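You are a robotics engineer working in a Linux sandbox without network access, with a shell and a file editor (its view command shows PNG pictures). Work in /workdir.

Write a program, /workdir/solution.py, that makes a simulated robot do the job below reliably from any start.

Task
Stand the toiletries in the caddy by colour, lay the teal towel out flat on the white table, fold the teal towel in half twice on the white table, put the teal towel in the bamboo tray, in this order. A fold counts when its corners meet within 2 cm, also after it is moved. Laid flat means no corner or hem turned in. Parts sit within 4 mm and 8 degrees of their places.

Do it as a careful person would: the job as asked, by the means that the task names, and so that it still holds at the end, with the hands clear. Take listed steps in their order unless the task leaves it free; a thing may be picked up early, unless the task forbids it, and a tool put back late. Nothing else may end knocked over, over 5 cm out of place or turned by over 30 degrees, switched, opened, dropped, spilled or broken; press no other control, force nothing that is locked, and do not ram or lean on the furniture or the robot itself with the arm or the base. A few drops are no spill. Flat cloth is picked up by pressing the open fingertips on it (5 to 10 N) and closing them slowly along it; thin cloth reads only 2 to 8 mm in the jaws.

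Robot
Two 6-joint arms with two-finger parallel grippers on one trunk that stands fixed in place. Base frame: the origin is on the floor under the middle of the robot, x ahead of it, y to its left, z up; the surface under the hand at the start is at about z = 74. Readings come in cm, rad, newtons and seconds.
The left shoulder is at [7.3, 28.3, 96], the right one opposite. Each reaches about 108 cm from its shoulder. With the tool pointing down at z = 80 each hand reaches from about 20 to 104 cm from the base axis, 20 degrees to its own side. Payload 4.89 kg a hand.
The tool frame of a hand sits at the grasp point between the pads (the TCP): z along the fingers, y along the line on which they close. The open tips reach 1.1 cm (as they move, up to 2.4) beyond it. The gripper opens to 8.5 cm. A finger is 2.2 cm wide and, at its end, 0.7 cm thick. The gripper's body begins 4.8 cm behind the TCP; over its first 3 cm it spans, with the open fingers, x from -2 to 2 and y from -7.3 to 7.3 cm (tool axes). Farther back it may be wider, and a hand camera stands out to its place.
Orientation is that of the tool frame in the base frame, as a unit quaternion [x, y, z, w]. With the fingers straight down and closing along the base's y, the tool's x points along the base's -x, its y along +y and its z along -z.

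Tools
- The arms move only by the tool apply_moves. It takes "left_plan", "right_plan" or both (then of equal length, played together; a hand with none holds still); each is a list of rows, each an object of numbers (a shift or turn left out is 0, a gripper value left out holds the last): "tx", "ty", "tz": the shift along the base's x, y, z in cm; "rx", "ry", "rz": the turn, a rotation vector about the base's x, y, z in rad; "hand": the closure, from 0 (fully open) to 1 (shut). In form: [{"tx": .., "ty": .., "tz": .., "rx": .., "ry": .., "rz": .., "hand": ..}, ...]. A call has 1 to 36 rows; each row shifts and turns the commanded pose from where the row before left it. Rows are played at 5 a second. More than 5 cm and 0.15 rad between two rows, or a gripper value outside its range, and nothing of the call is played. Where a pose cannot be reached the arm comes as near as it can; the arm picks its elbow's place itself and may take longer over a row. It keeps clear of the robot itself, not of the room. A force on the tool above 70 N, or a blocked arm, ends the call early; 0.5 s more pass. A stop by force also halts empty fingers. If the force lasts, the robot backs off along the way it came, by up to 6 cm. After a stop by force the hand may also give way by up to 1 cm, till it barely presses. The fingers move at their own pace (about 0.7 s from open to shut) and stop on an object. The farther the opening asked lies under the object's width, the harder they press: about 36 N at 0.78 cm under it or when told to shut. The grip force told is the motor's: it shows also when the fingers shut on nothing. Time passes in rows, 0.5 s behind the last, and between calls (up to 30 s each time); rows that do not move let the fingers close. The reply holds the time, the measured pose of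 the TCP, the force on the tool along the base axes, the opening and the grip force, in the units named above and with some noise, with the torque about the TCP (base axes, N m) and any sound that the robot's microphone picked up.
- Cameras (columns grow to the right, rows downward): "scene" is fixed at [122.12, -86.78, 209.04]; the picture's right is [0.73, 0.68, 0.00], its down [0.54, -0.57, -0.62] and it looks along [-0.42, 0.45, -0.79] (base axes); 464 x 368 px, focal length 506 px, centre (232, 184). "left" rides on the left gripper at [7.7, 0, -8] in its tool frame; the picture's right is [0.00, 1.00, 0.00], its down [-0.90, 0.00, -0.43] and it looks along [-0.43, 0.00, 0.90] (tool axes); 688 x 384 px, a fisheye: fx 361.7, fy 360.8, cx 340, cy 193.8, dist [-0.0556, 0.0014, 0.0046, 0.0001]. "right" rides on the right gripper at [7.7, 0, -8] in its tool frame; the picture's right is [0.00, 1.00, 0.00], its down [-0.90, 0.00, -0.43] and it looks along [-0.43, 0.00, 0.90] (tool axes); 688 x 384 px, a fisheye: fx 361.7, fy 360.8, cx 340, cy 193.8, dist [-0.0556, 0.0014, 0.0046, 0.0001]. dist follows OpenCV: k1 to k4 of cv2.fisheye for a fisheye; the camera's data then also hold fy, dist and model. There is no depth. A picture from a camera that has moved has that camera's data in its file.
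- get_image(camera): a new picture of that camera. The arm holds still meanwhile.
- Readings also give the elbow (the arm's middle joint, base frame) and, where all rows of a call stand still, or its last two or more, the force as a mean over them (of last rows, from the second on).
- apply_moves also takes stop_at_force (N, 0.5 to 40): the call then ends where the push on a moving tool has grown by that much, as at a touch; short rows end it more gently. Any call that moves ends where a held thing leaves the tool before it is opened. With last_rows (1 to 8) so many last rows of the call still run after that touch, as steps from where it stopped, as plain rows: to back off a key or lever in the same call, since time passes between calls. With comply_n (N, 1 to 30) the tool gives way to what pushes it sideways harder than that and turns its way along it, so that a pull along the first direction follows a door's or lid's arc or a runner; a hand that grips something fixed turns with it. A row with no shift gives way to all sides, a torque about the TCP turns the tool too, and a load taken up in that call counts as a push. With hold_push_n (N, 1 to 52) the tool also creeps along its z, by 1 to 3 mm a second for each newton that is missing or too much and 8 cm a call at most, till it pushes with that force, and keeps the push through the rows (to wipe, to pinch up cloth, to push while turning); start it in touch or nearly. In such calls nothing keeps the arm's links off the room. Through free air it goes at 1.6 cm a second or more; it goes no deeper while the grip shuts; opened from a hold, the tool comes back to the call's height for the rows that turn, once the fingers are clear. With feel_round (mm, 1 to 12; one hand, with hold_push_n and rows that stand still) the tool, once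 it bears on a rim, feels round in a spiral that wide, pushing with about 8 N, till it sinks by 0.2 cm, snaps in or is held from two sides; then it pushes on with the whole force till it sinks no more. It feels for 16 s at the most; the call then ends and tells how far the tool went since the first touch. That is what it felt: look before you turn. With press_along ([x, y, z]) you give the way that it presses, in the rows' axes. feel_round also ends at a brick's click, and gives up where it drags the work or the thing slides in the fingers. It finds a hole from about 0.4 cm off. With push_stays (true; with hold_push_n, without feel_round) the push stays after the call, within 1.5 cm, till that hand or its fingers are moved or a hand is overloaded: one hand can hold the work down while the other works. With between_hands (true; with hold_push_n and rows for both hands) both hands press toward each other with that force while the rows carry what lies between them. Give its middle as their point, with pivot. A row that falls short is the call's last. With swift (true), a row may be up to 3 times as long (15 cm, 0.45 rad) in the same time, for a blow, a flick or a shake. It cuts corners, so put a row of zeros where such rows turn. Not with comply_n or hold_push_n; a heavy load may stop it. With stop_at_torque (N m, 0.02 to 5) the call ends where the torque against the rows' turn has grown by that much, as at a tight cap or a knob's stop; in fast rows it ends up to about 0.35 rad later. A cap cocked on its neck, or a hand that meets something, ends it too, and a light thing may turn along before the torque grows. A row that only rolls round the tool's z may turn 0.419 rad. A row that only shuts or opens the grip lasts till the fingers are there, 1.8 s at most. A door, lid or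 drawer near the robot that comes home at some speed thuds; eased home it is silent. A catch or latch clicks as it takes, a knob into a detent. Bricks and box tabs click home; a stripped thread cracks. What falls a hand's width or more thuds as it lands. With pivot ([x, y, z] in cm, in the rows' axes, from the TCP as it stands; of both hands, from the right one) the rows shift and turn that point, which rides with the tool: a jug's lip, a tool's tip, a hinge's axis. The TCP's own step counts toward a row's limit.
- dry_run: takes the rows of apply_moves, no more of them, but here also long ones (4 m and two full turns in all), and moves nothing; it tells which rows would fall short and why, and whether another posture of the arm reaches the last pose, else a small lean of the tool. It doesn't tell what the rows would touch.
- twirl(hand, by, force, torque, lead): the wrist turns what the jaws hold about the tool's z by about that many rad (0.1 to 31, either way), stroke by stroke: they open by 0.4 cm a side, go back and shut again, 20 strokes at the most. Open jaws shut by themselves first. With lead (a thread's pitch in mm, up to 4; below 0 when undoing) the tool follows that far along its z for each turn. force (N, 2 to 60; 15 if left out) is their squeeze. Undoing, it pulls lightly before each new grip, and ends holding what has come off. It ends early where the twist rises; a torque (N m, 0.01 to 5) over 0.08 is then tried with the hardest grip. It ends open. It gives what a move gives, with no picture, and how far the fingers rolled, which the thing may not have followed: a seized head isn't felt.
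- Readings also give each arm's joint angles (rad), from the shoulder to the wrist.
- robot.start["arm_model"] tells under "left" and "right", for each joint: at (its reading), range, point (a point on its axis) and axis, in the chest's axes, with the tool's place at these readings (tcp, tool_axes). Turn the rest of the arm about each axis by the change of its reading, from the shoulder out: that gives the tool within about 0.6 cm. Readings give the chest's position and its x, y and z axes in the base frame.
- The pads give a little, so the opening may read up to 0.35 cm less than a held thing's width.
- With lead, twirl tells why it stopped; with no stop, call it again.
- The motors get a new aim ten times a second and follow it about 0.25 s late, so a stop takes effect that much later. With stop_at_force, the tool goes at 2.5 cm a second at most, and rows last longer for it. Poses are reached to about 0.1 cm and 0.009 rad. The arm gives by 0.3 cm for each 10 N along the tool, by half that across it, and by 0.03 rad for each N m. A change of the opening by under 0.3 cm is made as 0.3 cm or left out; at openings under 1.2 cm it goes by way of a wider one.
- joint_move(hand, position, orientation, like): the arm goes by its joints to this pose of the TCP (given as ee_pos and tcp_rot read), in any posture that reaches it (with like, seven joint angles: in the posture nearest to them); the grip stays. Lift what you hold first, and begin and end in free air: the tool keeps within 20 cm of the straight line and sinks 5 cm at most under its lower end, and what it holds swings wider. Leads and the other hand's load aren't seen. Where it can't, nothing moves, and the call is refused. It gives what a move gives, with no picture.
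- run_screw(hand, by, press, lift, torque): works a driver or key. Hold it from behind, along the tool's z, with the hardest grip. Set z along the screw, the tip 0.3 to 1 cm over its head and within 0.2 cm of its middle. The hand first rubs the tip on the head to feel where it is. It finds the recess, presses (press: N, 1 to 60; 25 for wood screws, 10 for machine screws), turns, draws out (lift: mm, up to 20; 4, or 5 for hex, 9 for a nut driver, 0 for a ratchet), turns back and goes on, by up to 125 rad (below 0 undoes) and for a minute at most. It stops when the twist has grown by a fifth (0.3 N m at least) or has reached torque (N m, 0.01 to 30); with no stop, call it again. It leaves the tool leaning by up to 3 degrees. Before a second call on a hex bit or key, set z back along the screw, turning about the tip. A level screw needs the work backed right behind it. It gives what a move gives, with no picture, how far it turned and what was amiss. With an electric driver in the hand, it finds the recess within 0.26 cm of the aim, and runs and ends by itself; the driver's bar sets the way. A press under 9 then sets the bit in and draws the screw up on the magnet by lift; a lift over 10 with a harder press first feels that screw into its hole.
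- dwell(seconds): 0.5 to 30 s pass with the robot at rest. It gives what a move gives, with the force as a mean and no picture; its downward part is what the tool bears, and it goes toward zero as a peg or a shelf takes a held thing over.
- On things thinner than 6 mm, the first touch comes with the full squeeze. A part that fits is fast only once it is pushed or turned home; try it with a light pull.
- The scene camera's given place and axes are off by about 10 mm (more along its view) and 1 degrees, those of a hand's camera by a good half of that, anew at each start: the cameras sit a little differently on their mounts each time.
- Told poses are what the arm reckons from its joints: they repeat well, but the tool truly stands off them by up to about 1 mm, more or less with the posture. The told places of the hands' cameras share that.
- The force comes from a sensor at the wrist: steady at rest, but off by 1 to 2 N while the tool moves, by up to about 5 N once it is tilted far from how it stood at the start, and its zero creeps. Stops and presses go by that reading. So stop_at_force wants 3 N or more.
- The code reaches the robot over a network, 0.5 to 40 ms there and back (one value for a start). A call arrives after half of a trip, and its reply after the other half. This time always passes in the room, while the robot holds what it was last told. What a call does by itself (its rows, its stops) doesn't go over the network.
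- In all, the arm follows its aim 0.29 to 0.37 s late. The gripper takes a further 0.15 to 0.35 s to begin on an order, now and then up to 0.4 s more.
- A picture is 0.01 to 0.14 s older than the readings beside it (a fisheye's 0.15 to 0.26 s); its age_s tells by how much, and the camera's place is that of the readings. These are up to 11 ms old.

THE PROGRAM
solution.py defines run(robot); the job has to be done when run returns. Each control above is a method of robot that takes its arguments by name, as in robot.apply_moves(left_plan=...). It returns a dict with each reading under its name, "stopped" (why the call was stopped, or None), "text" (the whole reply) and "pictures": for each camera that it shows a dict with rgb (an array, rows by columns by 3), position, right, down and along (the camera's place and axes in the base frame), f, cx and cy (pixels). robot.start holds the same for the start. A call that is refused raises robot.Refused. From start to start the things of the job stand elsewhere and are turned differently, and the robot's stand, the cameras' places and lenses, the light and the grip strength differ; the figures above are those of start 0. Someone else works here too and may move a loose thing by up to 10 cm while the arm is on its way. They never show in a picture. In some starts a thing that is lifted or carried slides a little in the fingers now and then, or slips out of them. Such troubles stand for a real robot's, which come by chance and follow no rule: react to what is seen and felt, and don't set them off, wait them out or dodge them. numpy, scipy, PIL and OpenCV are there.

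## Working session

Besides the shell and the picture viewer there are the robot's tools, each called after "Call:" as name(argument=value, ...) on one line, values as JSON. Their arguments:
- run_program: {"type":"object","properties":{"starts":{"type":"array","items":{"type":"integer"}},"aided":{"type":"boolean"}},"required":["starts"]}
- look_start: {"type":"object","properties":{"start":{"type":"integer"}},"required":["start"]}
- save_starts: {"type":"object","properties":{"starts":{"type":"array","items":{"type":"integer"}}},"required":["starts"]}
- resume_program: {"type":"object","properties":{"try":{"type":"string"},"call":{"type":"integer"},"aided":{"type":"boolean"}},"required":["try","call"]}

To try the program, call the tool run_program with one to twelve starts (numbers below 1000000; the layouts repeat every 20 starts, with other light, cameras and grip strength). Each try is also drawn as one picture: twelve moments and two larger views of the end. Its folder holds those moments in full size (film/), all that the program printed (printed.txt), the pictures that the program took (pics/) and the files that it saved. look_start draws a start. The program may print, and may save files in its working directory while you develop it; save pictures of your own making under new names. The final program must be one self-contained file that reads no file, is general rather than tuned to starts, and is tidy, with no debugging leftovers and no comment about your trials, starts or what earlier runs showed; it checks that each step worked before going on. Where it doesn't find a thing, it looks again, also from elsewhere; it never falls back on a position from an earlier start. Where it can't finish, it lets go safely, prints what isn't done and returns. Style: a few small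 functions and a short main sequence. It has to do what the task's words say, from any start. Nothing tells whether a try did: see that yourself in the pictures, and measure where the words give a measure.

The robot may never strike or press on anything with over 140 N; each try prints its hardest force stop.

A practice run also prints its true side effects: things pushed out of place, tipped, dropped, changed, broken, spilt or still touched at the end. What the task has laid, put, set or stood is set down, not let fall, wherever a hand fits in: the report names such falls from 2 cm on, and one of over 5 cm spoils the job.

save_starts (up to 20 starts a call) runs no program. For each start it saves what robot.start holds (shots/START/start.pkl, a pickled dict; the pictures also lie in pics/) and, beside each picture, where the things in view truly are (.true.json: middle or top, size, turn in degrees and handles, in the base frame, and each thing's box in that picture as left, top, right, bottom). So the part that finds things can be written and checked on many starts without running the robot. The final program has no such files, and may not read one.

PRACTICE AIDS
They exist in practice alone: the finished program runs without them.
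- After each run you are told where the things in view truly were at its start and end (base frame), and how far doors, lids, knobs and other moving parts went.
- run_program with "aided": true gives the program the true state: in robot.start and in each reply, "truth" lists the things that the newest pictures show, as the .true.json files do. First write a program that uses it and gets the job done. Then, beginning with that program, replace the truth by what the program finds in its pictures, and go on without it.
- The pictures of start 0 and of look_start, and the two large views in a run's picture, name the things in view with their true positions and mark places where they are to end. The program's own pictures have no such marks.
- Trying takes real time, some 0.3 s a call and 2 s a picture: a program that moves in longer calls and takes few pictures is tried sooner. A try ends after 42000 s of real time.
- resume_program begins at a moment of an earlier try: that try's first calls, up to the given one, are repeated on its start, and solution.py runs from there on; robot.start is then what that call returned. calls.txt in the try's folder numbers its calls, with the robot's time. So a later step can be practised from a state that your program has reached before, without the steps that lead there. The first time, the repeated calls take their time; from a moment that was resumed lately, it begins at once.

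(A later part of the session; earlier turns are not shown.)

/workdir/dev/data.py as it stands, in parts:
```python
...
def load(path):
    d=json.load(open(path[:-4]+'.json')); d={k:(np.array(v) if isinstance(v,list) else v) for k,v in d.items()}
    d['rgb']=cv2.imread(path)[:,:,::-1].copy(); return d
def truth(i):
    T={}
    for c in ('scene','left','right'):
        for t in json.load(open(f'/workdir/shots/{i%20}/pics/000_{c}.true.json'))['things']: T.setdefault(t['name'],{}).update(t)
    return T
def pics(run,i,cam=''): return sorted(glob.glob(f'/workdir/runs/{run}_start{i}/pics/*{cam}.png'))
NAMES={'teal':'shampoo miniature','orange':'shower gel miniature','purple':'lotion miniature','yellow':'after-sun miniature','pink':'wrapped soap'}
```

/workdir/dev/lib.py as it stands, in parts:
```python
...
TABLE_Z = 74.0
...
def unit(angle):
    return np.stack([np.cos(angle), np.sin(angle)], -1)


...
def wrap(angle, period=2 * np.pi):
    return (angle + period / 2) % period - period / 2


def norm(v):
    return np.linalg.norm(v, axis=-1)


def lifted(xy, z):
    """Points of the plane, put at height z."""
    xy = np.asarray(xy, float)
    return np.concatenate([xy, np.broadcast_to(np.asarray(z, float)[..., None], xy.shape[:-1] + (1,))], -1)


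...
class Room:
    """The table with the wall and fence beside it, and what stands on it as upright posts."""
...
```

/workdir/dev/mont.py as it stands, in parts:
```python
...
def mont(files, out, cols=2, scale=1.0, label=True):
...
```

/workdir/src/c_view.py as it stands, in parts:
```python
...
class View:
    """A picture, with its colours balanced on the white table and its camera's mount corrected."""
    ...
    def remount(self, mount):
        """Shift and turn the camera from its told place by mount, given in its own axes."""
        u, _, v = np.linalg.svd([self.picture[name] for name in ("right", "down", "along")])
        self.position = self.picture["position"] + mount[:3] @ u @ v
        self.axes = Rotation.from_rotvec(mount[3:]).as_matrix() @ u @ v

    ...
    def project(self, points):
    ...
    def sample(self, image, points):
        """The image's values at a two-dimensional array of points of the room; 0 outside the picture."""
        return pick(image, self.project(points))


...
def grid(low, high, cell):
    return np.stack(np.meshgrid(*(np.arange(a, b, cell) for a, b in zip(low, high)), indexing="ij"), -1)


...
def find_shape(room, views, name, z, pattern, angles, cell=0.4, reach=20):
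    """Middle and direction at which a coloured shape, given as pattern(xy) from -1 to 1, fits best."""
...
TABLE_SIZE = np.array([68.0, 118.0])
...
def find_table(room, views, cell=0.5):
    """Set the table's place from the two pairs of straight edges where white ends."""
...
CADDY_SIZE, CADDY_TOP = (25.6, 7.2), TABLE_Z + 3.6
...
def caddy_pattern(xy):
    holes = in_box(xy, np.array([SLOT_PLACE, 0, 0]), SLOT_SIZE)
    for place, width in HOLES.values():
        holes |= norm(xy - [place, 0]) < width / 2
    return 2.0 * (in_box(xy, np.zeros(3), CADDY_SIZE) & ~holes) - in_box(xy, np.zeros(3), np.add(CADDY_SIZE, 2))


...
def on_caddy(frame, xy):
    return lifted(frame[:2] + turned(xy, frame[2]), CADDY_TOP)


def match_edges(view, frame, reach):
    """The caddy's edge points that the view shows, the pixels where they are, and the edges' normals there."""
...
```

```bash
cd /workdir && cat src/c_view.py; cat dev/t_cal.py dev/data.py dev/t_collect.py
```

```text
# ---------------------------------------------------------------- pictures

COLOURS = {  # hue in degrees, its spread, and the saturation at a thing's outline
    "teal": (181, 22, 0.25), "orange": (19, 6.5, 0.42), "purple": (276, 24, 0.24), "yellow": (46, 8.5, 0.36),
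    "pink": (340, 20, 0.20), "wood": (30.5, 4.5, 0.40), "bamboo": (36, 8, 0.20), "blue": (222, 12, 0.5),
}


def ramp(value, middle, width):
    return np.clip((value - middle) / width + 0.5, 0, 1)


class View:
    """A picture, with its colours balanced on the white table and its camera's mount corrected."""

    def __init__(self, picture, mount=None):
        self.picture = picture
        rgb = cv2.GaussianBlur(picture["rgb"].astype(np.float32), (0, 0), 0.7)
        some = rgb[::4, ::4].reshape(-1, 3)
        grey = some[(np.ptp(some, axis=1) < 0.25 * some.max(1)) & (some.max(1) > 60)]
        white = np.median(grey[grey.sum(1) >= np.median(grey.sum(1))], 0) if len(grey) > 200 else np.float32(150)
        self.rgb = rgb / white
        self.hue, self.saturation, self.value = cv2.split(cv2.cvtColor(self.rgb, cv2.COLOR_RGB2HSV))
        self.clear = self.past_fingers() if "dist" in picture else np.ones_like(self.value)
        self.remount(np.zeros(6) if mount is None else mount)

    def past_fingers(self):
        """1 where the picture shows the room, 0 on the hand's own fingers and the lens's dark rim."""
        dark = (self.value < 0.24) & (self.saturation * self.value < 0.07)
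        dark[:215, 45:-45] = False
        dark = cv2.morphologyEx(dark.astype(np.uint8), cv2.MORPH_OPEN, np.ones((3, 3)))
        labels = cv2.connectedComponents(dark)[1]
        own = np.isin(labels, labels[[0, -1]]) & (dark > 0)
        grey = (self.saturation < 0.2) & (self.value < 0.62)
        own |= grey & (cv2.morphologyEx(own.astype(np.uint8), cv2.MORPH_CLOSE, np.ones((1, 25))) > 0)
        return 1 - cv2.dilate(own.astype(np.float32), np.ones((5, 5)))

    def remount(self, mount):
        """Shift and turn the camera from its told place by mount, given in its own axes."""
        u, _, v = np.linalg.svd([self.picture[name] for name in ("right", "down", "along")])
        self.position = self.picture["position"] + mount[:3] @ u @ v
        self.axes = Rotation.from_rotvec(mount[3:]).as_matrix() @ u @ v

    def bend(self, angle):
        k, a2 = self.picture["dist"], angle * angle
        return 1 + a2 * (k[0] + a2 * (k[1] + a2 * (k[2] + a2 * k[3])))

    def project(self, points):
        p, c = self.picture, (np.asarray(points, float) - self.position) @ self.axes.T
        if "dist" in p:
            aside = np.hypot(c[..., 0], c[..., 1]) + 1e-9
            angle = np.minimum(np.arctan2(aside, c[..., 2]), 1.5)
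            scale = angle * self.bend(angle) / aside
        else:
            scale = 1 / np.maximum(c[..., 2], 1)
        return c[..., :2] * scale[..., None] * [p["f"], p.get("fy", p["f"])] + [p["cx"], p["cy"]]

    def on_plane(self, pixels, z):
        """Where the rays of these pixels meet the level plane at height z."""
        p = self.picture
        c = (np.asarray(pixels, float) - [p["cx"], p["cy"]]) / [p["f"], p.get("fy", p["f"])]
        if "dist" in p:
            angle = aside = norm(c) + 1e-9
            for _ in range(6):
                angle = aside / self.bend(angle)
            rays = lifted(c * (np.sin(angle) / aside)[..., None], np.cos(angle)) @ self.axes
        else:
            rays = lifted(c, 1) @ self.axes
        return self.position + rays * ((z - self.position[2]) / np.minimum(rays[..., 2], -1e-3))[..., None]

    def colour(self, name):
        """How surely each pixel has this colour, from 0 to 1."""
        hue, spread, saturation = COLOURS[name]
        return (ramp(-np.abs(wrap(self.hue - hue, 360)), -spread, spread / 2) * ramp(self.value, 0.09, 0.06)
                * ramp(self.saturation, saturation, saturation))

    def sample(self, image, points):
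        """The image's values at a two-dimensional array of points of the room; 0 outside the picture."""
        return pick(image, self.project(points))


def pick(image, pixels):
    pixels = pixels.astype(np.float32)
    return cv2.remap(image.astype(np.float32), pixels[..., 0], pixels[..., 1], cv2.INTER_LINEAR)


def grid(low, high, cell):
    return np.stack(np.meshgrid(*(np.arange(a, b, cell) for a, b in zip(low, high)), indexing="ij"), -1)


def evidence(views, name, points):
    """From -1 to 1 for each point: whether the views that see it find this colour there."""
    votes = sum(view.sample((2 * view.colour(name) - 1) * view.clear, points) for view in views)
    return votes / np.maximum(sum(view.sample(view.clear, points) for view in views), 1)


def on_table(room, xy, margin=0.0):
    return ((xy[..., :2] > room.low + margin) & (xy[..., :2] < room.high - margin)).all(-1)


def in_box(xy, frame, size):
    """Which points lie in the rectangle of this size whose middle and direction are frame."""
    return (np.abs(turned(xy[..., :2] - frame[:2], -frame[2])) < np.asarray(size)[:2] / 2).all(-1)


def box_posts(frame, size, top, radius):
    """Posts that fill a box on the table."""
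    along, across = (np.linspace(radius - s / 2, s / 2 - radius, int(s / radius)) for s in size[:2])
    xy = frame[:2] + turned(list(itertools.product(along, across)), frame[2])
    return lifted(lifted(xy, radius * 1.15), top)


def find_shape(room, views, name, z, pattern, angles, cell=0.4, reach=20):
    """Middle and direction at which a coloured shape, given as pattern(xy) from -1 to 1, fits best."""
    points = grid(room.low - reach, room.high + reach, cell)
    seen = evidence(views, name, lifted(points, z)) * on_table(room, points, -1)
    local, best = grid([-reach] * 2, [reach + cell / 2] * 2, cell), (0, np.zeros(3))
    for angle in angles:
        shape = pattern(turned(local, -angle)).astype(np.float32)
        scores = cv2.matchTemplate(seen.astype(np.float32), shape, cv2.TM_CCORR) / np.abs(shape).sum()
        index = np.unravel_index(scores.argmax(), scores.shape)
        if scores[index] > best[0]:
            best = scores[index], np.r_[room.low + cell * np.array(index), angle]
    return best


# ---------------------------------------------------------------- the table and the tray

TABLE_SIZE = np.array([68.0, 118.0])
TRAY_SIZE, TRAY_FLOOR, TRAY_RIM = (29.0, 22.0), TABLE_Z + 0.5, TABLE_Z + 2.4


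def find_table(room, views, cell=0.5):
    """Set the table's place from the two pairs of straight edges where white ends."""
    low = np.array([10.0, -90.0])
    points = lifted(grid(low, [125, 90], cell), TABLE_Z)
    for axis, size in enumerate((TABLE_SIZE / cell).astype(int)):
        steps = counts = 0
        for view in views:
            seen = cv2.erode(view.sample(view.clear, points), np.ones((7, 7))) > 0.99
            step = np.gradient(view.sample(view.rgb.min(2), points), axis=axis)
            steps, counts = steps + (np.clip(step, -0.04, 0.04) * seen).sum(1 - axis), counts + seen.sum(1 - axis)
        profile = ndimage.gaussian_filter1d(steps / (counts + 100), 1.5)
        room.low[axis] = low[axis] + cell * np.argmax(profile[:-size] - profile[size:])
    room.high = room.low + TABLE_SIZE


def find_tray(room, views):
    """The tray's middle and direction, or None."""
    def pattern(xy):
        inside, near = (in_box(xy, np.zeros(3), np.add(TRAY_SIZE, by)) for by in (0, 5))
        return 2.0 * inside - near - 0.8 * in_box(xy, np.zeros(3), np.subtract(TRAY_SIZE, 6))

    score, frame = find_shape(room, views, "bamboo", TRAY_RIM, pattern, np.radians(np.arange(-90, 90, 3)), reach=22)
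    if score < 0.4:
        return None
    room.posts["tray"] = box_posts(frame, TRAY_SIZE, TRAY_RIM, 3.0)
    return frame


def find_vase(room, views):
    points = grid(room.low, room.high, 0.5)
    blue = ndimage.gaussian_filter(evidence(views, "blue", lifted(points, TABLE_Z + 6)) + 1, 6) / 2
    if blue.max() > 0.4:
        room.posts["vase"] = np.array([[*points[np.unravel_index(blue.argmax(), blue.shape)], 7.0, TABLE_Z + 15.5]])


# ---------------------------------------------------------------- the caddy

CADDY_SIZE, CADDY_TOP = (25.6, 7.2), TABLE_Z + 3.6
HOLES = {"teal": (-10.0, 3.8), "orange": (-5.0, 3.4), "purple": (0.0, 3.2), "yellow": (5.0, 3.0)}  # place, width
SLOT_PLACE, SLOT_SIZE = 10.0, (2.4, 5.0)


def caddy_pattern(xy):
    holes = in_box(xy, np.array([SLOT_PLACE, 0, 0]), SLOT_SIZE)
    for place, width in HOLES.values():
        holes |= norm(xy - [place, 0]) < width / 2
    return 2.0 * (in_box(xy, np.zeros(3), CADDY_SIZE) & ~holes) - in_box(xy, np.zeros(3), np.add(CADDY_SIZE, 2))


def caddy_edges():
    """Points on the edges of the caddy's top, in its own axes, and the directions that lead off the wood."""
    ring = unit(np.arange(24) * np.pi / 12)
    edges = [np.c_[[place, 0] + ring * width / 2, -ring] for place, width in HOLES.values()]
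    for middle, size, sense in (((0, 0), CADDY_SIZE, 1), ((SLOT_PLACE, 0), SLOT_SIZE, -1)):
        for normal in unit(np.arange(4) * np.pi / 2).round():
            length = np.abs(normal[::-1]) @ size
            along = np.linspace(0.4 - length / 2, length / 2 - 0.4, int(2 * length ** 0.8))[:, None] * normal[::-1]
            edges.append(np.c_[middle + normal * size / 2 + along, np.tile(sense * normal, (len(along), 1))])
    return np.split(np.vstack(edges), 2, axis=1)


def on_caddy(frame, xy):
    return lifted(frame[:2] + turned(xy, frame[2]), CADDY_TOP)


def match_edges(view, frame, reach):
    """The caddy's edge points that the view shows, the pixels where they are, and the edges' normals there."""
    points, normals = caddy_edges()
    pixels = view.project(on_caddy(frame, points))
    along = view.project(on_caddy(frame, points + 0.01 * turned(normals, np.pi / 2))) - pixels
    across = turned(along, np.pi / 2) / norm(along)[:, None]
    across *= np.sign((across * (view.project(on_caddy(frame, points + 0.01 * normals)) - pixels)).sum(1))[:, None]
    offsets = np.arange(-reach - 2, reach + 2.1, 0.5)
    lines = pixels[:, None] + offsets[:, None] * across[:, None]
    fall = -ndimage.gaussian_filter1d(pick(view.rgb[..., 0] - view.rgb[..., 2], lines), 2, axis=1, order=1)
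    rows, peak = np.arange(len(points)), fall[:, 4:-4].argmax(1) + 4
    a, b, c = (fall[rows, peak + k] for k in (-1, 0, 1))
    found = pixels + across * (offsets[peak] + 0.25 * (a - c) / np.minimum(a - 2 * b + c, -1e-6))[:, None]
    sides = found[:, None] + np.array([-3.5, 3.0])[:, None] * across[:, None]
    good = (b > 0.015) & (b >= np.maximum(a, c)) & (pick(view.clear, sides).min(1) > 0.99)
    good &= pick(view.colour("wood"), sides)[:, 0] > 0.5
    return points[good], found[good], across[good]


def fit_caddy(views, frame, mount=None, reaches=(10, 4, 2)):
    """Fit the caddy's place, and the camera's mount if one is given, to the edges in the views.

    Returns the place, the mount, and for each view the number of edge points that fit.
    """
    def misses(x):
        if mount is not None:
            for view in views:
                view.remount(x[3:])
        return [((view.project(on_caddy(x[:3], points)) - found) * across).sum(1)
                for view, (points, found, across) in zip(views, matches)]

    def cost(x):
        return np.concatenate([*misses(x), (x - first) / spread])

    x = first = np.r_[frame, [] if mount is None else mount]
    spread = np.array([3, 3, 0.3, 0.6, 0.6, 0.6, 0.012, 0.012, 0.012])[:len(x)]
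    for reach in reaches:
        matches = [match_edges(view, x[:3], reach) for view in views]
        x = optimize.least_squares(cost, x, loss="cauchy", f_scale=reach / 4, x_scale=spread, max_nfev=20).x
    return x[:3], x[3:], [(np.abs(m) < 1.5).sum() for m in misses(x)]


def find_caddy(room, views):
    """The caddy's middle and the direction of its slot, roughly, or None."""
    score, frame = find_shape(room, views, "wood", CADDY_TOP, caddy_pattern, np.radians(np.arange(0, 360, 4)), reach=16)
    return frame if score > 0.3 else None
from lib import *
from data import *
import time, pickle
np.set_printoptions(precision=2,suppress=True,linewidth=200)
out={}
for i in range(12):
    T=truth(i); L=[View(load(f)) for f in pics('006',i,'left')]; R=[View(load(f)) for f in pics('006',i,'right')]
    room=Room(); t0=time.time(); sv=L[:3]+R[:2]; find_table(room,sv); tb=np.array(T['white table']['top'][:2])
    tray=find_tray(room,sv); find_vase(room,sv); c=find_caddy(room,L[:3]); t1=time.time()
    tc=np.r_[T['caddy']['centre'][:2],np.radians(T['caddy']['yaw'])]
    c1=find_caddy(room,L[3:4]); c1=fit_caddy(L[3:4],c1)[0]
    c2,m,n=fit_caddy(L[3:8],c1,np.zeros(6),(20,10,4,2)); t2=time.time()
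    c3,m3,n3=fit_caddy(R[2:],c2,np.zeros(6),(20,10,4,2))
    d=lambda c:np.r_[c[:2]-tc[:2],np.degrees(wrap(c[2]-tc[2]))]
    print(i,'tab',room.low+[34,59]-tb,'tray',tray-np.r_[tb+[-15,-37.5],0],'vase',room.posts.get('vase',np.zeros((1,2)))[0,:2]-tb-[25,45],'cad',d(c),d(c2),d(c3),'\n   mount',m[:3],np.degrees(m[3:]),*n,'|',m3[:3],np.degrees(m3[3:]),*n3,round(t1-t0,1),round(t2-t1,1))
    out[i]=(c2,m,m3)
pickle.dump(out,open('cal.pkl','wb'))
import glob, json, numpy as np, cv2
def load(path):
    d=json.load(open(path[:-4]+'.json')); d={k:(np.array(v) if isinstance(v,list) else v) for k,v in d.items()}
    d['rgb']=cv2.imread(path)[:,:,::-1].copy(); return d
def truth(i):
    T={}
    for c in ('scene','left','right'):
        for t in json.load(open(f'/workdir/shots/{i%20}/pics/000_{c}.true.json'))['things']: T.setdefault(t['name'],{}).update(t)
    return T
def pics(run,i,cam=''): return sorted(glob.glob(f'/workdir/runs/{run}_start{i}/pics/*{cam}.png'))
NAMES={'teal':'shampoo miniature','orange':'shower gel miniature','purple':'lotion miniature','yellow':'after-sun miniature','pink':'wrapped soap'}
class View:
    def __init__(s, p, m): pass
def truth_room(room, T):
    c = np.array(T['white table']['top'][:2]); room.low, room.high = c - [34, 59], c + [34, 59]
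    for n, t in T.items():
        if 'miniature' in n or 'soap' in n or 'vase' in n:
            room.posts[n] = np.array([[*t['centre'][:2], max(t['size'][:2]) / 2, t['foot_top_z'][1]]])
def run(robot):
    room = Room(); arms = Arms(robot, room)
    T = {t['name']: t for t in robot.start['truth']}; truth_room(room, T)
    print(robot.dry_run(left_plan=[{'tx': 30}, {'tx': 30}]))
    arms.move({LEFT: [[46, 22, 108, 0, 0.6]], RIGHT: [[46, -25, 108, 0, 0.6]]})
    arms.look(LEFT); arms.look(RIGHT)
    arms.move({LEFT: [[58, 24, 106, 0, 0.3]], RIGHT: [[50, -35, 108, 0, 0.3]]})
    arms.look(LEFT); arms.look('scene')
    c = np.r_[T['caddy']['centre'][:2], 77.6]
    def view(hand, pt, d, yaw, pitches, tag):
        cands = [(abs(dy) + 2 * i * 0.3, view_pose(pt, d, yaw + dy, p)) for i, p in enumerate(pitches) for dy in np.arange(-1.5, 1.6, 0.25)]
        for _, P in sorted(cands, key=lambda c: c[0]):
            if P[2] > 86 and arms.clearance({hand: [P]}) > 1.5:
                s = arms.travel(hand, P, floor=89); arms.look(hand); print(tag, hand, P.round(2), s, arms.pose[hand].round(2)); return
        print(tag, 'none')
    for d, yaw, ps in ((40, 0, (.44, .2)), (25, 2.0, (.44, .2, 0)), (25, 0, (.44, .2, 0)), (27, -0.8, (0, .2)), (25, -2.0, (.44, .2, 0))):
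        view(LEFT, c, d, yaw, ps, 'cal')
    for n, t in T.items():
        if 'miniature' in n or 'soap' in n:
            view(LEFT, np.array(t['centre']), 23, 0, (.44, .2, 0) if n[0] in 'lw' else (0, .2, .44), n)
    arms.travel(LEFT, [66, 28, 112, 0, 0])
    for d, yaw, ps in ((45, 1.2, (0, -.3, .3)), (30, 1.6, (0, -.3, .3)), (32, 0, (.44, .2, 0)), (35, -1.6, (.7, .9, .44))):
        view(RIGHT, c, d, yaw, ps, 'cal')
```

```bash
cd /workdir && cat dev/build.sh dev/mont.py dev/x0.py; python3 -c "
import json
for t in json.load(open('shots/0/pics/000_scene.true.json'))['things']: print(t)
"; python3 dev/mont.py dev/m.png 3 0.75 $(ls runs/006_start6/pics/*left.png | sed -n '4,9p')
```

```text
#!/bin/sh
# usage: build.sh [extra files]  -> solution.py ; also dev/lib.py (sources only)
cd /workdir; cat src/*.py > dev/lib.py; cat src/*.py "$@" > solution.py
import sys, cv2, numpy as np, os
def mont(files, out, cols=2, scale=1.0, label=True):
    ims=[]
    for f in files:
        im=cv2.imread(f) if isinstance(f,str) else f
        if scale!=1: im=cv2.resize(im,None,fx=scale,fy=scale,interpolation=cv2.INTER_AREA if scale<1 else cv2.INTER_CUBIC)
        if label and isinstance(f,str):
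            cv2.putText(im,os.path.basename(f)[:-4],(3,14),0,0.5,(0,0,0),3); cv2.putText(im,os.path.basename(f)[:-4],(3,14),0,0.5,(0,255,255),1)
        ims.append(im)
    H=max(i.shape[0] for i in ims); W=max(i.shape[1] for i in ims)
    rows=(len(ims)+cols-1)//cols
    M=np.zeros((rows*H,cols*W,3),np.uint8)
    for k,i in enumerate(ims): M[k//cols*H:k//cols*H+i.shape[0],k%cols*W:k%cols*W+i.shape[1]]=i
    cv2.imwrite(out,M)
if __name__=='__main__':
    mont(sys.argv[4:],sys.argv[1],int(sys.argv[2]),float(sys.argv[3]))
import numpy as np, cv2, time
from scipy.spatial.transform import Rotation as Rot
np.set_printoptions(precision=1, suppress=True, linewidth=200)
DOWN = Rot.from_quat([0, 1, 0, 0]); TIP = 2.4; TABLE = 74.0
T0 = time.time()
def ori(yaw=0.0, pitch=0.0):
    return Rot.from_euler('z', yaw) * Rot.from_euler('y', pitch) * DOWN
def tcp(p):
    R = ori(p[3], p[4]); return p[:3] - R.apply([0, 0, TIP]), R
def unit(a): return np.array([np.cos(a), np.sin(a)])
def ang(v): return np.arctan2(v[1], v[0])
def wrap(a, per=2*np.pi): return (a + per/2) % per - per/2
def closure(w): return float(np.clip(1 - w / 8.5, 0, 1))
class Bot:
    def __init__(s, robot):
        s.r = robot; s.pose = {}; s.cmd = {}
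        for h in ('left', 'right'):
            R = Rot.from_quat(robot.start[h + '_tcp_rot']); y = R.apply([0, 1, 0]); yaw = np.arctan2(-y[0], y[1])
            z = Rot.from_euler('z', -yaw).apply(R.apply([0, 0, 1]))
            s.pose[h] = np.r_[0, 0, 0, yaw, np.arctan2(-z[0], -z[2])]
        s.take(robot.start, ('left', 'right'))
    def take(s, r, hands):
        s.last = r
        for h in hands:
            R = Rot.from_quat(r[h + '_tcp_rot']); p = np.array(r[h + '_ee_pos'], float); f = np.array(r[h + '_force'])
            s.pose[h][:3] = p + R.apply([0, 0, TIP])
            if h in s.cmd and (R * s.cmd[h][1].inv()).magnitude() < 0.03: R = s.cmd[h][1]
            s.cmd[h] = (p - [0, 0, 0.03 * f[2] * (f[2] > 3)], R)
    def play(s, paths, grips={}, **kw):
        n = max(len(p) for p in paths.values())
        for i0 in range(0, n, 36):
            plans = {}
            for h, path in paths.items():
                rows = []
                for i in range(i0, min(n, i0 + 36)):
                    q = np.array(path[min(i, len(path) - 1)], float); p, R = tcp(q)
                    row = dict(zip(('tx', 'ty', 'tz', 'rx', 'ry', 'rz'), map(float, np.r_[p - s.cmd[h][0], (R * s.cmd[h][1].inv()).as_rotvec()])))
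                    if h in grips: row['hand'] = closure(grips[h])
                    rows.append(row); s.cmd[h] = (p, R); s.pose[h] = q
                plans[h + '_plan'] = rows
            r = s.r.apply_moves(**plans, **kw)
            if r['stopped']: break
        s.take(r, paths)
        return r
    def go(s, step=4.2, grips={}, opts={}, turn=0.13, **way):
        way = {h: np.atleast_2d(np.array(w, float)) for h, w in way.items()}
        paths = {h: [] for h in way}; cur = {h: s.pose[h].copy() for h in way}
        K = max(len(w) for w in way.values())
        for k in range(K):
            tg = {h: w[min(k, len(w) - 1)] for h, w in way.items()}
            tg = {h: np.r_[t, cur[h][len(t):]] for h, t in tg.items()}
            st = step[k] if np.ndim(step) else step
            n = int(np.ceil(max(max(np.linalg.norm(tg[h][:3] - cur[h][:3]) / st, np.linalg.norm(tg[h][3:] - cur[h][3:]) / turn, 0.1) for h in way)))
            for h in way: paths[h] += list(np.linspace(cur[h], tg[h], n + 1)[1:]); cur[h] = tg[h]
        return s.play(paths, grips, **opts)
    def grip(s, hands, widths, **kw):
        r = s.r.apply_moves(**{h + '_plan': [{'hand': closure(w)} for w in widths] for h in hands}, **kw)
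        s.take(r, hands); return r
    def pinch(s, hands, w=3.4, force=7, n=7):
        return s.grip(hands, [w] * 3 + list(np.linspace(w, 0, n)) + [0], hold_push_n=force, press_along=[0, 0, -1])
    def show(s, tag):
        r = s.last; t = towel(r) if 'truth' in r else None
        print(tag, 't', r['time'], 'wall', round(time.time() - T0), r['stopped'] or '', *[f"{h[0]} {s.pose[h][:3]} F{np.array(r[h+'_force'])} w{r[h+'_gripper_width']}" for h in ('left', 'right')], '\n     ', t and (t['own_corners'], t['lies_open']))
    def look(s, *cams):
        return [s.r.get_image(camera=c)['pictures'][c] for c in cams]
    def corners(s): return np.array(towel(s.last)['own_corners'])
def thing(r, name):
    for t in r['truth']:
        if t['name'] == name: return t
def towel(r): return thing(r, 'teal towel')
{'name': 'caddy', 'centre': [53.5, 26.5, 75.8], 'size': [25.6, 7.2, 3.6], 'yaw': -87.0, 'tilt': 0, 'foot_top_z': [74.0, 77.6], 'box': [286, 106, 343, 160]}
{'name': 'shampoo miniature', 'centre': [44.2, 26.5, 79.0], 'size': [3.6, 3.6, 10.0], 'yaw': -8.0, 'tilt': 0, 'foot_top_z': [74.0, 84.0], 'box': [290, 103, 301, 127]}
{'name': 'shower gel miniature', 'centre': [38.0, 17.0, 78.6], 'size': [3.2, 3.2, 9.2], 'yaw': -147.0, 'tilt': 0, 'foot_top_z': [74.0, 83.2], 'box': [263, 110, 271, 132]}
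{'name': 'lotion miniature', 'centre': [75.9, 38.1, 78.4], 'size': [3.0, 3.0, 8.8], 'yaw': -94.0, 'tilt': 0, 'foot_top_z': [74.0, 82.8], 'box': [380, 130, 392, 152]}
{'name': 'after-sun miniature', 'centre': [61.9, 33.8, 78.2], 'size': [2.8, 2.8, 8.4], 'yaw': 87.0, 'tilt': 0, 'foot_top_z': [74.0, 82.4], 'box': [341, 118, 352, 139]}
{'name': 'wrapped soap', 'centre': [68.6, 44.4, 77.3], 'size': [2.2, 4.8, 6.6], 'yaw': 148.0, 'tilt': 0, 'foot_top_z': [74.0, 80.6], 'box': [370, 114, 387, 133]}
{'name': 'teal towel', 'centre': [53.4, -20.9, 76.0], 'corners': [[62.3, -14.1, 75.2], [47.6, -11.0, 74.5], [45.0, -33.8, 74.7], [53.5, -34.4, 74.3]], 'top_z': 79.2, 'own_corners': [[47.6, -11.0, 74.5], [45.4, -21.9, 74.6], [45.0, -33.8, 74.7], [49.4, -13.0, 79.0]], 'lies_open': 0.28, 'box': [180, 184, 261, 239]}
{'name': 'white table', 'top': [70.0, -10.0, 74.0], 'size': [118.0, 68.0], 'yaw': -90.0}
{'name': 'bamboo tray', 'top': [55.0, -47.5, 74.5], 'size': [20.6, 27.6], 'yaw': -90.0}
{'name': 'bamboo tray', 'centre': [55.0, -47.5, 75.2], 'size': [22.0, 29.0, 2.4], 'yaw': -90.0, 'tilt': 0, 'foot_top_z': [74.0, 76.4], 'box': [112, 218, 227, 323]}
{'name': 'round vase', 'centre': [95.0, 35.0, 81.6], 'size': [11.0, 10.8, 15.2], 'yaw': -90.0, 'tilt': 0, 'foot_top_z': [74.0, 89.2], 'box': [414, 145, 450, 188]}
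```

View /workdir/dev/m.png

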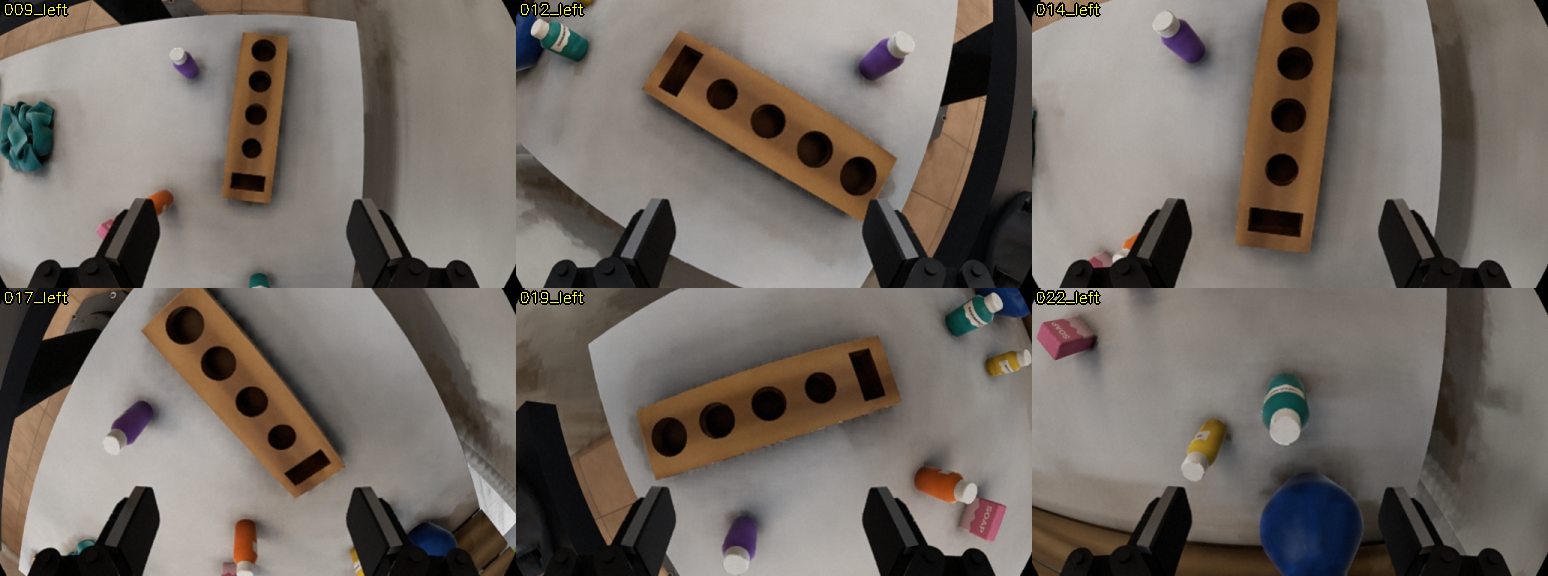

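```bash
cd /workdir && python3 - <<'E'
import re
s=open('src/c_view.py').read()
a=s.index('def fit_caddy'); b=s.index('def find_caddy')
s=s[:a]+'''def fit(misses, first, spread, start, scale, rounds=6):
    """Least squares that discounts misses beyond scale, and keeps x within about spread of first."""
    x = np.array(start, float)
    for _ in range(rounds):
        miss = misses(x)
        slopes = np.stack([misses(x + 0.01 * step) - miss for step in np.diag(spread)], 1) / 0.01
        weighted = slopes.T / (1 + (miss / scale) ** 2)
        x -= spread * np.linalg.solve(weighted @ slopes + np.eye(len(x)), weighted @ miss + (x - first) / spread)
    return x


def fit_caddy(views, frame, mount=None, reaches=(10, 4, 2)):
    """Fit the caddy's place, and the camera's mount if one is given, to the edges in the views.

    Returns the place, the mount, and for each view the number of edge points that fit.
    """
    def misses(x):
        if mount is not None:
            for view in views:
                view.remount(x[3:])
        return [((view.project(on_caddy(x[:3], points)) - found) * across).sum(1)
                for view, (points, found, across) in zip(views, matches)]

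    x = first = np.r_[frame, [] if mount is None else mount]
    spread = np.array([3, 3, 0.3, 0.5, 0.5, 0.5, 0.01, 0.01, 0.01])[:len(x)]
    for reach in reaches:
        misses_before = matches = [match_edges(view, x[:3], reach) for view in views]
        x = fit(lambda x: np.concatenate(misses(x)) / NOISE, first, spread, x, reach / 4 / NOISE)
    return x[:3], x[3:], [(np.abs(m) < 1.5).sum() for m in misses(x)]


NOISE = 2.0


'''.replace('misses_before = ','')+s[b:]
open('src/c_view.py','w').write(s)
E
sh dev/build.sh; cd dev; cat > t_w.py <<'E'
from lib import *
from data import *
np.set_printoptions(precision=2,suppress=True,linewidth=200)
for i in range(12):
    T=truth(i); L=[View(load(f)) for f in pics('006',i,'left')]
    tc=np.r_[T['caddy']['centre'][:2],np.radians(T['caddy']['yaw'])]
    g=grid([-11,-2.6],[11,2.7],0.2); m=caddy_pattern(g)>0; m=cv2.erode(m.astype(np.uint8),np.ones((9,9)),borderValue=1)>0
    o=[]
    for v in L[3:6]:
        o+= [np.percentile(v.sample(a,on_caddy(tc,g))[m],[8,50,92]) for a in (v.hue,v.saturation)]
    print(i,*o)
E
python3 t_w.py; sed -i 's/c1=find_caddy(room,L\[3:4\]); c1=fit_caddy(L\[3:4\],c1)\[0\]/c1=fit_caddy(L[3:4],tc+[.5,.5,.02])[0]/' t_cal.py; python3 t_cal.py | cut -d' ' -f1- | sed 's/tab.*cad/cad/'
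```

```text
0 [26.45 29.23 30.82] [0.57 0.6  0.62] [26.   28.59 30.4 ] [0.53 0.57 0.61] [26.32 29.32 31.04] [0.55 0.6  0.63]
1 [26.09 28.73 29.92] [0.55 0.58 0.6 ] [25.82 28.58 30.  ] [0.53 0.56 0.6 ] [26.08 28.8  29.97] [0.56 0.6  0.64]
2 [26.82 28.85 30.09] [0.56 0.58 0.59] [26.69 28.8  30.11] [0.53 0.56 0.58] [26.8  28.82 30.21] [0.56 0.59 0.61]
3 [27.38 30.45 32.11] [0.52 0.54 0.58] [27.43 29.82 31.87] [0.53 0.57 0.59] [27.67 30.52 32.05] [0.53 0.56 0.6 ]
4 [26.22 30.73 32.5 ] [0.48 0.51 0.54] [26.14 30.5  32.24] [0.48 0.52 0.55] [25.97 30.6  32.32] [0.47 0.51 0.56]
5 [26.96 29.96 31.54] [0.49 0.56 0.63] [27.37 30.35 32.02] [0.54 0.56 0.6 ] [26.77 29.83 31.46] [0.41 0.58 0.66]
6 [27.27 29.68 30.95] [0.55 0.58 0.6 ] [26.52 28.79 30.62] [0.54 0.56 0.58] [27.14 29.69 31.05] [0.54 0.58 0.61]
7 [26.56 29.05 30.61] [0.47 0.57 0.61] [26.97 29.46 30.96] [0.53 0.57 0.6 ] [26.9  29.39 30.75] [0.56 0.6  0.64]
8 [27.1  29.77 31.32] [0.56 0.58 0.61] [27.39 29.77 31.1 ] [0.56 0.59 0.62] [27.59 29.8  31.1 ] [0.56 0.59 0.62]
9 [27.7  30.15 31.68] [0.53 0.56 0.58] [28.05 30.31 31.66] [0.54 0.57 0.6 ] [27.79 30.01 31.47] [0.54 0.58 0.61]
10 [27.05 29.58 31.11] [0.58 0.61 0.64] [26.72 29.82 31.31] [0.55 0.59 0.63] [27.04 29.64 31.19] [0.58 0.61 0.65]
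11 [26.62 29.59 30.65] [0.55 0.58 0.61] [26.07 29.49 30.74] [0.51 0.54 0.58] [26.57 29.72 31.12] [0.53 0.59 0.62]
0 cad [ 0.4  0.5 -1. ] [-0.04  0.   -0.19] [-0.03  0.08 -0.14] 
   mount [-0.47 -0.19 -0.91] [ 0.09  0.27 -0.13] 172 114 171 116 173 | [-0.05 -0.36 -0.64] [0.06 0.22 0.16] 179 187 177 186 0.7 0.2
1 cad [-0.6  0.9 -1. ] [-0.09  0.13  0.24] [-0.08  0.08  0.58] 
   mount [-0.77  0.13 -0.19] [ 0.51 -0.06 -0.19] 176 155 185 105 158 | [ 0.76  0.05 -0.57] [ 0.05  0.49 -0.03] 166 143 165 174 0.7 0.2
2 cad [-0.3 -0.1 -2. ] [-0.09 -0.04 -0.45] [-0.04 -0.06 -0.68] 
   mount [-0.63 -0.36  0.66] [ 0.84 -0.5  -0.18] 170 147 170 108 145 | [-0.02  1.    0.58] [-0.25  0.5  -0.05] 181 171 138 165 0.7 0.2
3 cad [-0.6 -0.5 -2. ] [ 0.08  0.08 -0.74] [ 0.03  0.15 -0.35] 
   mount [0.51 0.08 0.99] [ 0.26  0.28 -0.19] 188 153 136 158 166 | [-0.2   0.35  0.07] [ 0.44  0.47 -0.01] 188 178 183 176 0.7 0.2
4 cad [-0.3  0.5  0. ] [-0.01  0.04 -0.67] [-0.05  0.15 -0.06] 
   mount [-0.22  0.13  0.56] [0.14 0.1  0.09] 169 132 163 99 133 | [ 0.11  0.44 -0.39] [-0.25  0.42  0.02] 176 175 173 185 0.7 0.2
5 cad [ 1.  -1.4  2. ] [-0.05  0.11 -0.1 ] [-0.    0.18 -0.05] 
   mount [ 0.84 -1.02 -0.85] [ 0.24 -0.12 -0.24] 187 183 186 118 182 | [-0.32 -0.41 -0.46] [ 0.02 -0.2   0.16] 185 187 188 188 0.7 0.2Traceback (most recent call last):
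  File "/workdir/dev/t_cal.py", line 15, in <module>
    print(i,'tab',room.low+[34,59]-tb,'tray',tray-np.r_[tb+[-15,-37.5],0],'vase',room.posts.get('vase',np.zeros((1,2)))[0,:2]-tb-[25,45],'cad',d(c),d(c2),d(c3),'\n   mount',m[:3],np.degrees(m[3:]),*n,'|',m3[:3],np.degrees(m3[3:]),*n3,round(t1-t0,1),round(t2-t1,1))
                                                                                                                                               ~^^^
  File "/workdir/dev/t_cal.py", line 14, in <lambda>
    d=lambda c:np.r_[c[:2]-tc[:2],np.degrees(wrap(c[2]-tc[2]))]
                     ~^^^^
TypeError: 'NoneType' object is not subscriptable
```

```bash
cd /workdir && sed -i 's/"wood": (30.5, 4.5, 0.40)/"wood": (29.3, 5, 0.40)/' src/c_view.py && sh dev/build.sh && cd dev && cat > t_w.py <<'E'
from lib import *
from data import *
np.set_printoptions(precision=2,suppress=True,linewidth=200)
for i in range(12):
    T=truth(i); L=[View(load(f)) for f in pics('006',i,'left')[:3]]; R=[View(load(f)) for f in pics('006',i,'right')[:2]]
    room=Room(); find_table(room,L+R); tb=np.array(T['white table']['top'][:2])
    tc=np.r_[T['caddy']['centre'][:2],np.radians(T['caddy']['yaw'])]
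    s,c=find_shape(room, L, "wood", CADDY_TOP, caddy_pattern, np.radians(np.arange(0, 360, 4)), reach=16)
    print(i,room.low+[34,59]-tb, round(s,2), c[:2]-tc[:2], np.degrees(wrap(c[2]-tc[2])).round())
E
python3 t_w.py; python3 mont.py m.png 3 0.75 $(ls ../runs/006_start6/pics/*left.png | sed -n '1,3p') $(ls ../runs/006_start6/pics/*right.png | sed -n '1,2p') ../runs/006_start6/pics/000_scene.png
```

```text
0 [-0.5  0. ] 0.57 [0.4 0.5] -1.0
1 [-1.  0.] 0.72 [-0.6  0.9] -1.0
2 [-1.5 -1. ] 0.7 [-0.3 -0.1] -2.0
3 [-1.5  1. ] 0.62 [-0.6 -0.5] 2.0
4 [-1.5  0.5] 0.48 [-0.3  0.5] 0.0
5 [ 0.  -0.5] 0.7 [ 1.  -1.4] 2.0
6 [ -0.5 -21. ] 0.12 [ 47.7 -31.5] -74.0
7 [-2.  1.] 0.68 [-1.2  0.2] -1.0
8 [-1.  1.] 0.71 [0.  0.2] -1.0
9 [-1.  33.5] 0.71 [-1.   0.2] 2.0
10 [-0.5  0. ] 0.84 [0.1 0.1] 1.0
11 [-1.   0.5] 0.71 [-0.1 -0.4] 1.0
```

View /workdir/dev/m.png

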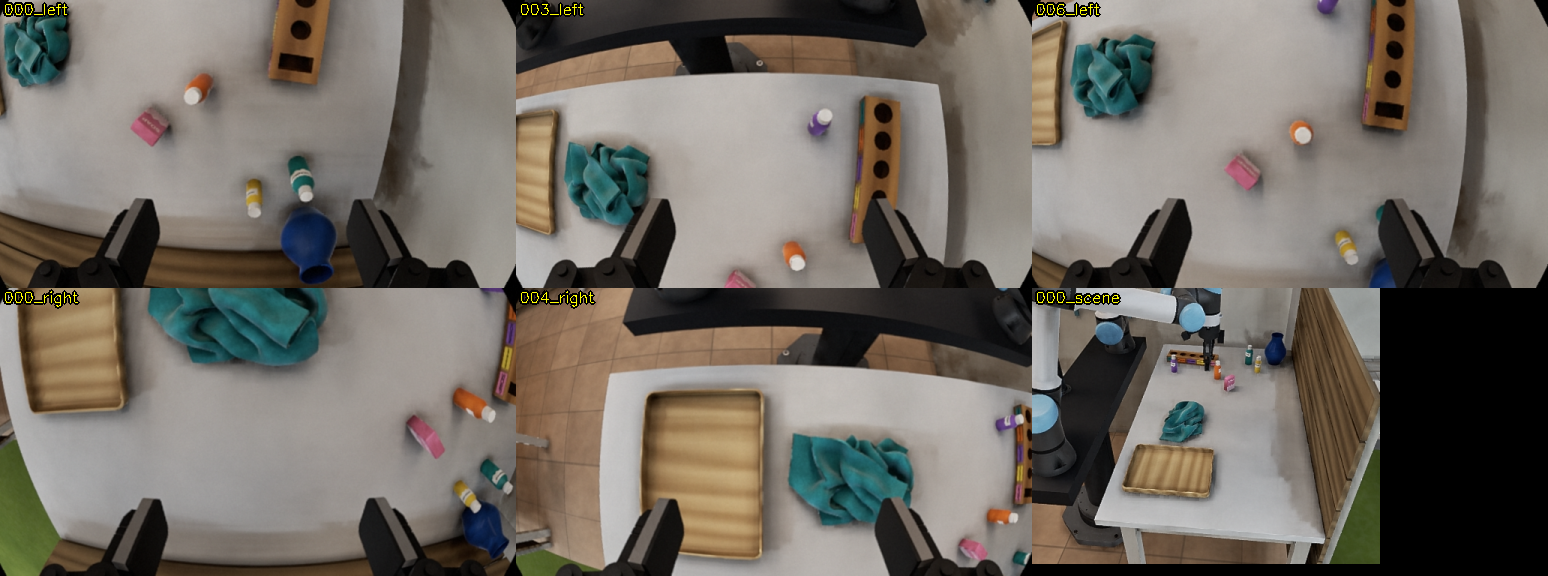

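```bash
cd /workdir && python3 - <<'E'
s=open('src/c_view.py').read()
a=s.index('def find_table'); b=s.index('def find_tray')
s=s[:a]+'''def find_table(room, views, cell=0.5):
    """Set the table's place from the four straight edges where white ends."""
    low, (depth, length) = np.array([10.0, -90.0]), (TABLE_SIZE / cell).astype(int)
    points = lifted(grid(low, [125, 90], cell), TABLE_Z)
    steps = counts = 0
    for view in views:
        seen = cv2.erode(view.sample(view.clear, points), np.ones((7, 7))) > 0.99
        white = ndimage.gaussian_filter(view.sample(view.rgb.min(2), points), 1)
        steps, counts = steps + np.clip(np.gradient(white), -0.03, 0.03) * seen, counts + seen
    ahead, aside = (ndimage.gaussian_filter(step / np.maximum(counts, 1), 1.5) for step in steps)
    ahead, aside = (ahead[:-depth] - ahead[depth:]).cumsum(1), (aside[:, :-length] - aside[:, length:]).cumsum(0)
    scores = ahead[:, length:] - ahead[:, :-length] + aside[depth:] - aside[:-depth]
    room.low = low + cell * np.array(np.unravel_index(scores.argmax(), scores.shape))
    room.high = room.low + TABLE_SIZE


'''+s[b:]
open('src/c_view.py','w').write(s)
E
sh dev/build.sh; cd dev; python3 t_w.py;  python3 t_cal.py | sed 's/tab.*cad/cad/' | tail -12
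```

```text
0 [-0.5  0.5] 0.57 [0.4 0.6] -1.0
1 [-1.   0.5] 0.71 [-0.6  1. ] -1.0
2 [-1.5  0.5] 0.7 [-0.3  0.2] -2.0
3 [-1.5  0.5] 0.63 [-0.6 -0.2] 2.0
4 [-1.5  0.5] 0.48 [-0.3  0.5] 0.0
5 [ 0.  -0.5] 0.7 [ 1.  -1.4] 2.0
6 [-0.5 -0.5] 0.69 [-0.3 -0.2] 2.0
7 [-2.  1.] 0.68 [-1.2  0.2] -1.0
8 [-0.5  0. ] 0.72 [0.1 0.4] -1.0
9 [-1. -2.] 0.7 [-1.   0.3] 2.0
10 [-0.5  0. ] 0.84 [0.1 0.1] 1.0
11 [-1.   0.5] 0.71 [-0.1 -0.4] 1.0
6 cad [-0.3 -0.2  2. ] [-0.09  0.24 -1.27] [ 0.07  0.04 -0.94] 
   mount [ 0.03 -0.43  0.35] [ 0.75 -0.1  -0.25] 188 136 176 71 179 | [-0.12 -0.48  0.58] [-0.1   0.46 -0.15] 166 167 186 175 0.5 0.2
7 cad [-1.2  0.2 -1. ] [-0.13  0.01 -0.2 ] [-0.02  0.23  0.56] 
   mount [-0.61 -0.08 -0.53] [ 1.28 -0.23 -0.13] 173 144 188 173 172 | [ 0.    0.42 -1.19] [ 0.11  0.97 -0.03] 188 177 174 182 0.6 0.2
8 cad [ 0.1  0.4 -1. ] [-0.06  0.02 -1.48] [0.06 0.05 0.05] 
   mount [ 0.06 -0.46  0.58] [ 0.57  0.27 -0.22] 185 30 187 79 183 | [-0.36 -0.26 -0.03] [-0.   -0.16 -0.28] 183 185 41 186 0.6 0.2
9 cad [-1.   0.3  2. ] [-0.01  0.04  0.18] [0.02 0.05 0.46] 
   mount [-0.03 -0.13  0.83] [ 0.52  0.33 -0.07] 188 58 188 38 185 | [ 0.37 -0.61  0.32] [ 0.12 -0.3  -0.03] 188 187 187 188 0.6 0.2
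10 cad [0.1 0.1 1. ] [-0.08  0.01 -0.04] [-0.03  0.1   0.53] 
   mount [-0.16  0.2   0.11] [-0.49  0.01 -0.14] 188 184 182 162 184 | [-0.07  0.08 -0.51] [-0.54  0.29 -0.19] 183 170 187 172 0.6 0.2
11 cad [-0.1 -0.4  1. ] [-0.02 -0.01 -0.77] [-0.05 -0.04 -0.75] 
   mount [ 0.26  0.28 -0.11] [ 0.24  0.1  -0.05] 183 160 148 143 183 | [-0.14 -0.56 -1.79] [-0.    0.18  0.17] 177 168 180 179 0.6 0.2
```

```bash
cd /workdir/dev && cat > t_i.py <<'E'
from lib import *
from data import *
from mont import mont
import pickle
cal=pickle.load(open('cal.pkl','rb')); ims=[]
for i in (0,3,10):
    T=truth(i); L=[View(load(f),cal[i][1]) for f in pics('006',i,'left')]
    for k,n in NAMES.items():
        c=np.array(T[n]['centre'])
        def sc(v):
            p=v.project(c); d=c-v.position
            return (70<p[0]<620 and 60<p[1]<300)*np.hypot(*d[:2])/norm(d)**2
        v=max(L,key=sc); p=v.project(c).astype(int)
        im=cv2.copyMakeBorder(v.picture['rgb'][:,:,::-1],70,70,70,70,0)[p[1]:p[1]+140,p[0]:p[0]+140]
        im=cv2.resize(im,None,fx=2.2,fy=2.2,interpolation=cv2.INTER_CUBIC)
        if k!='pink':
            r=T[n]['size'][0]/2;h=T[n]['size'][2]
            for z,rr in ((0,r),(h*0.75,r),(h,r*0.6)):
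                for q in v.project(lifted(c[:2]+rr*unit(np.arange(16)*np.pi/8),74+z)):
                    cv2.circle(im,tuple(((q-p+70.5)*2.2).astype(int)),1,(0,0,255),-1)
        ims.append(im)
mont(ims,'m.png',5)
E
python3 t_i.py; cat ../runs/006_start6/pics/009_left.json | tr -d ' \n'
```

```text
{"position":[47.58,41.61,117.35],"right":[-0.0007,1.0,-0.0017],"down":[1.0,0.0007,0.0044],"along":[0.0044,-0.0017,-1.0],"f":361.7,"cx":340.0,"cy":193.8,"fy":360.8,"dist":[-0.0556,0.0014,0.0046,0.0001],"model":"fisheye","age_s":0.248}
```

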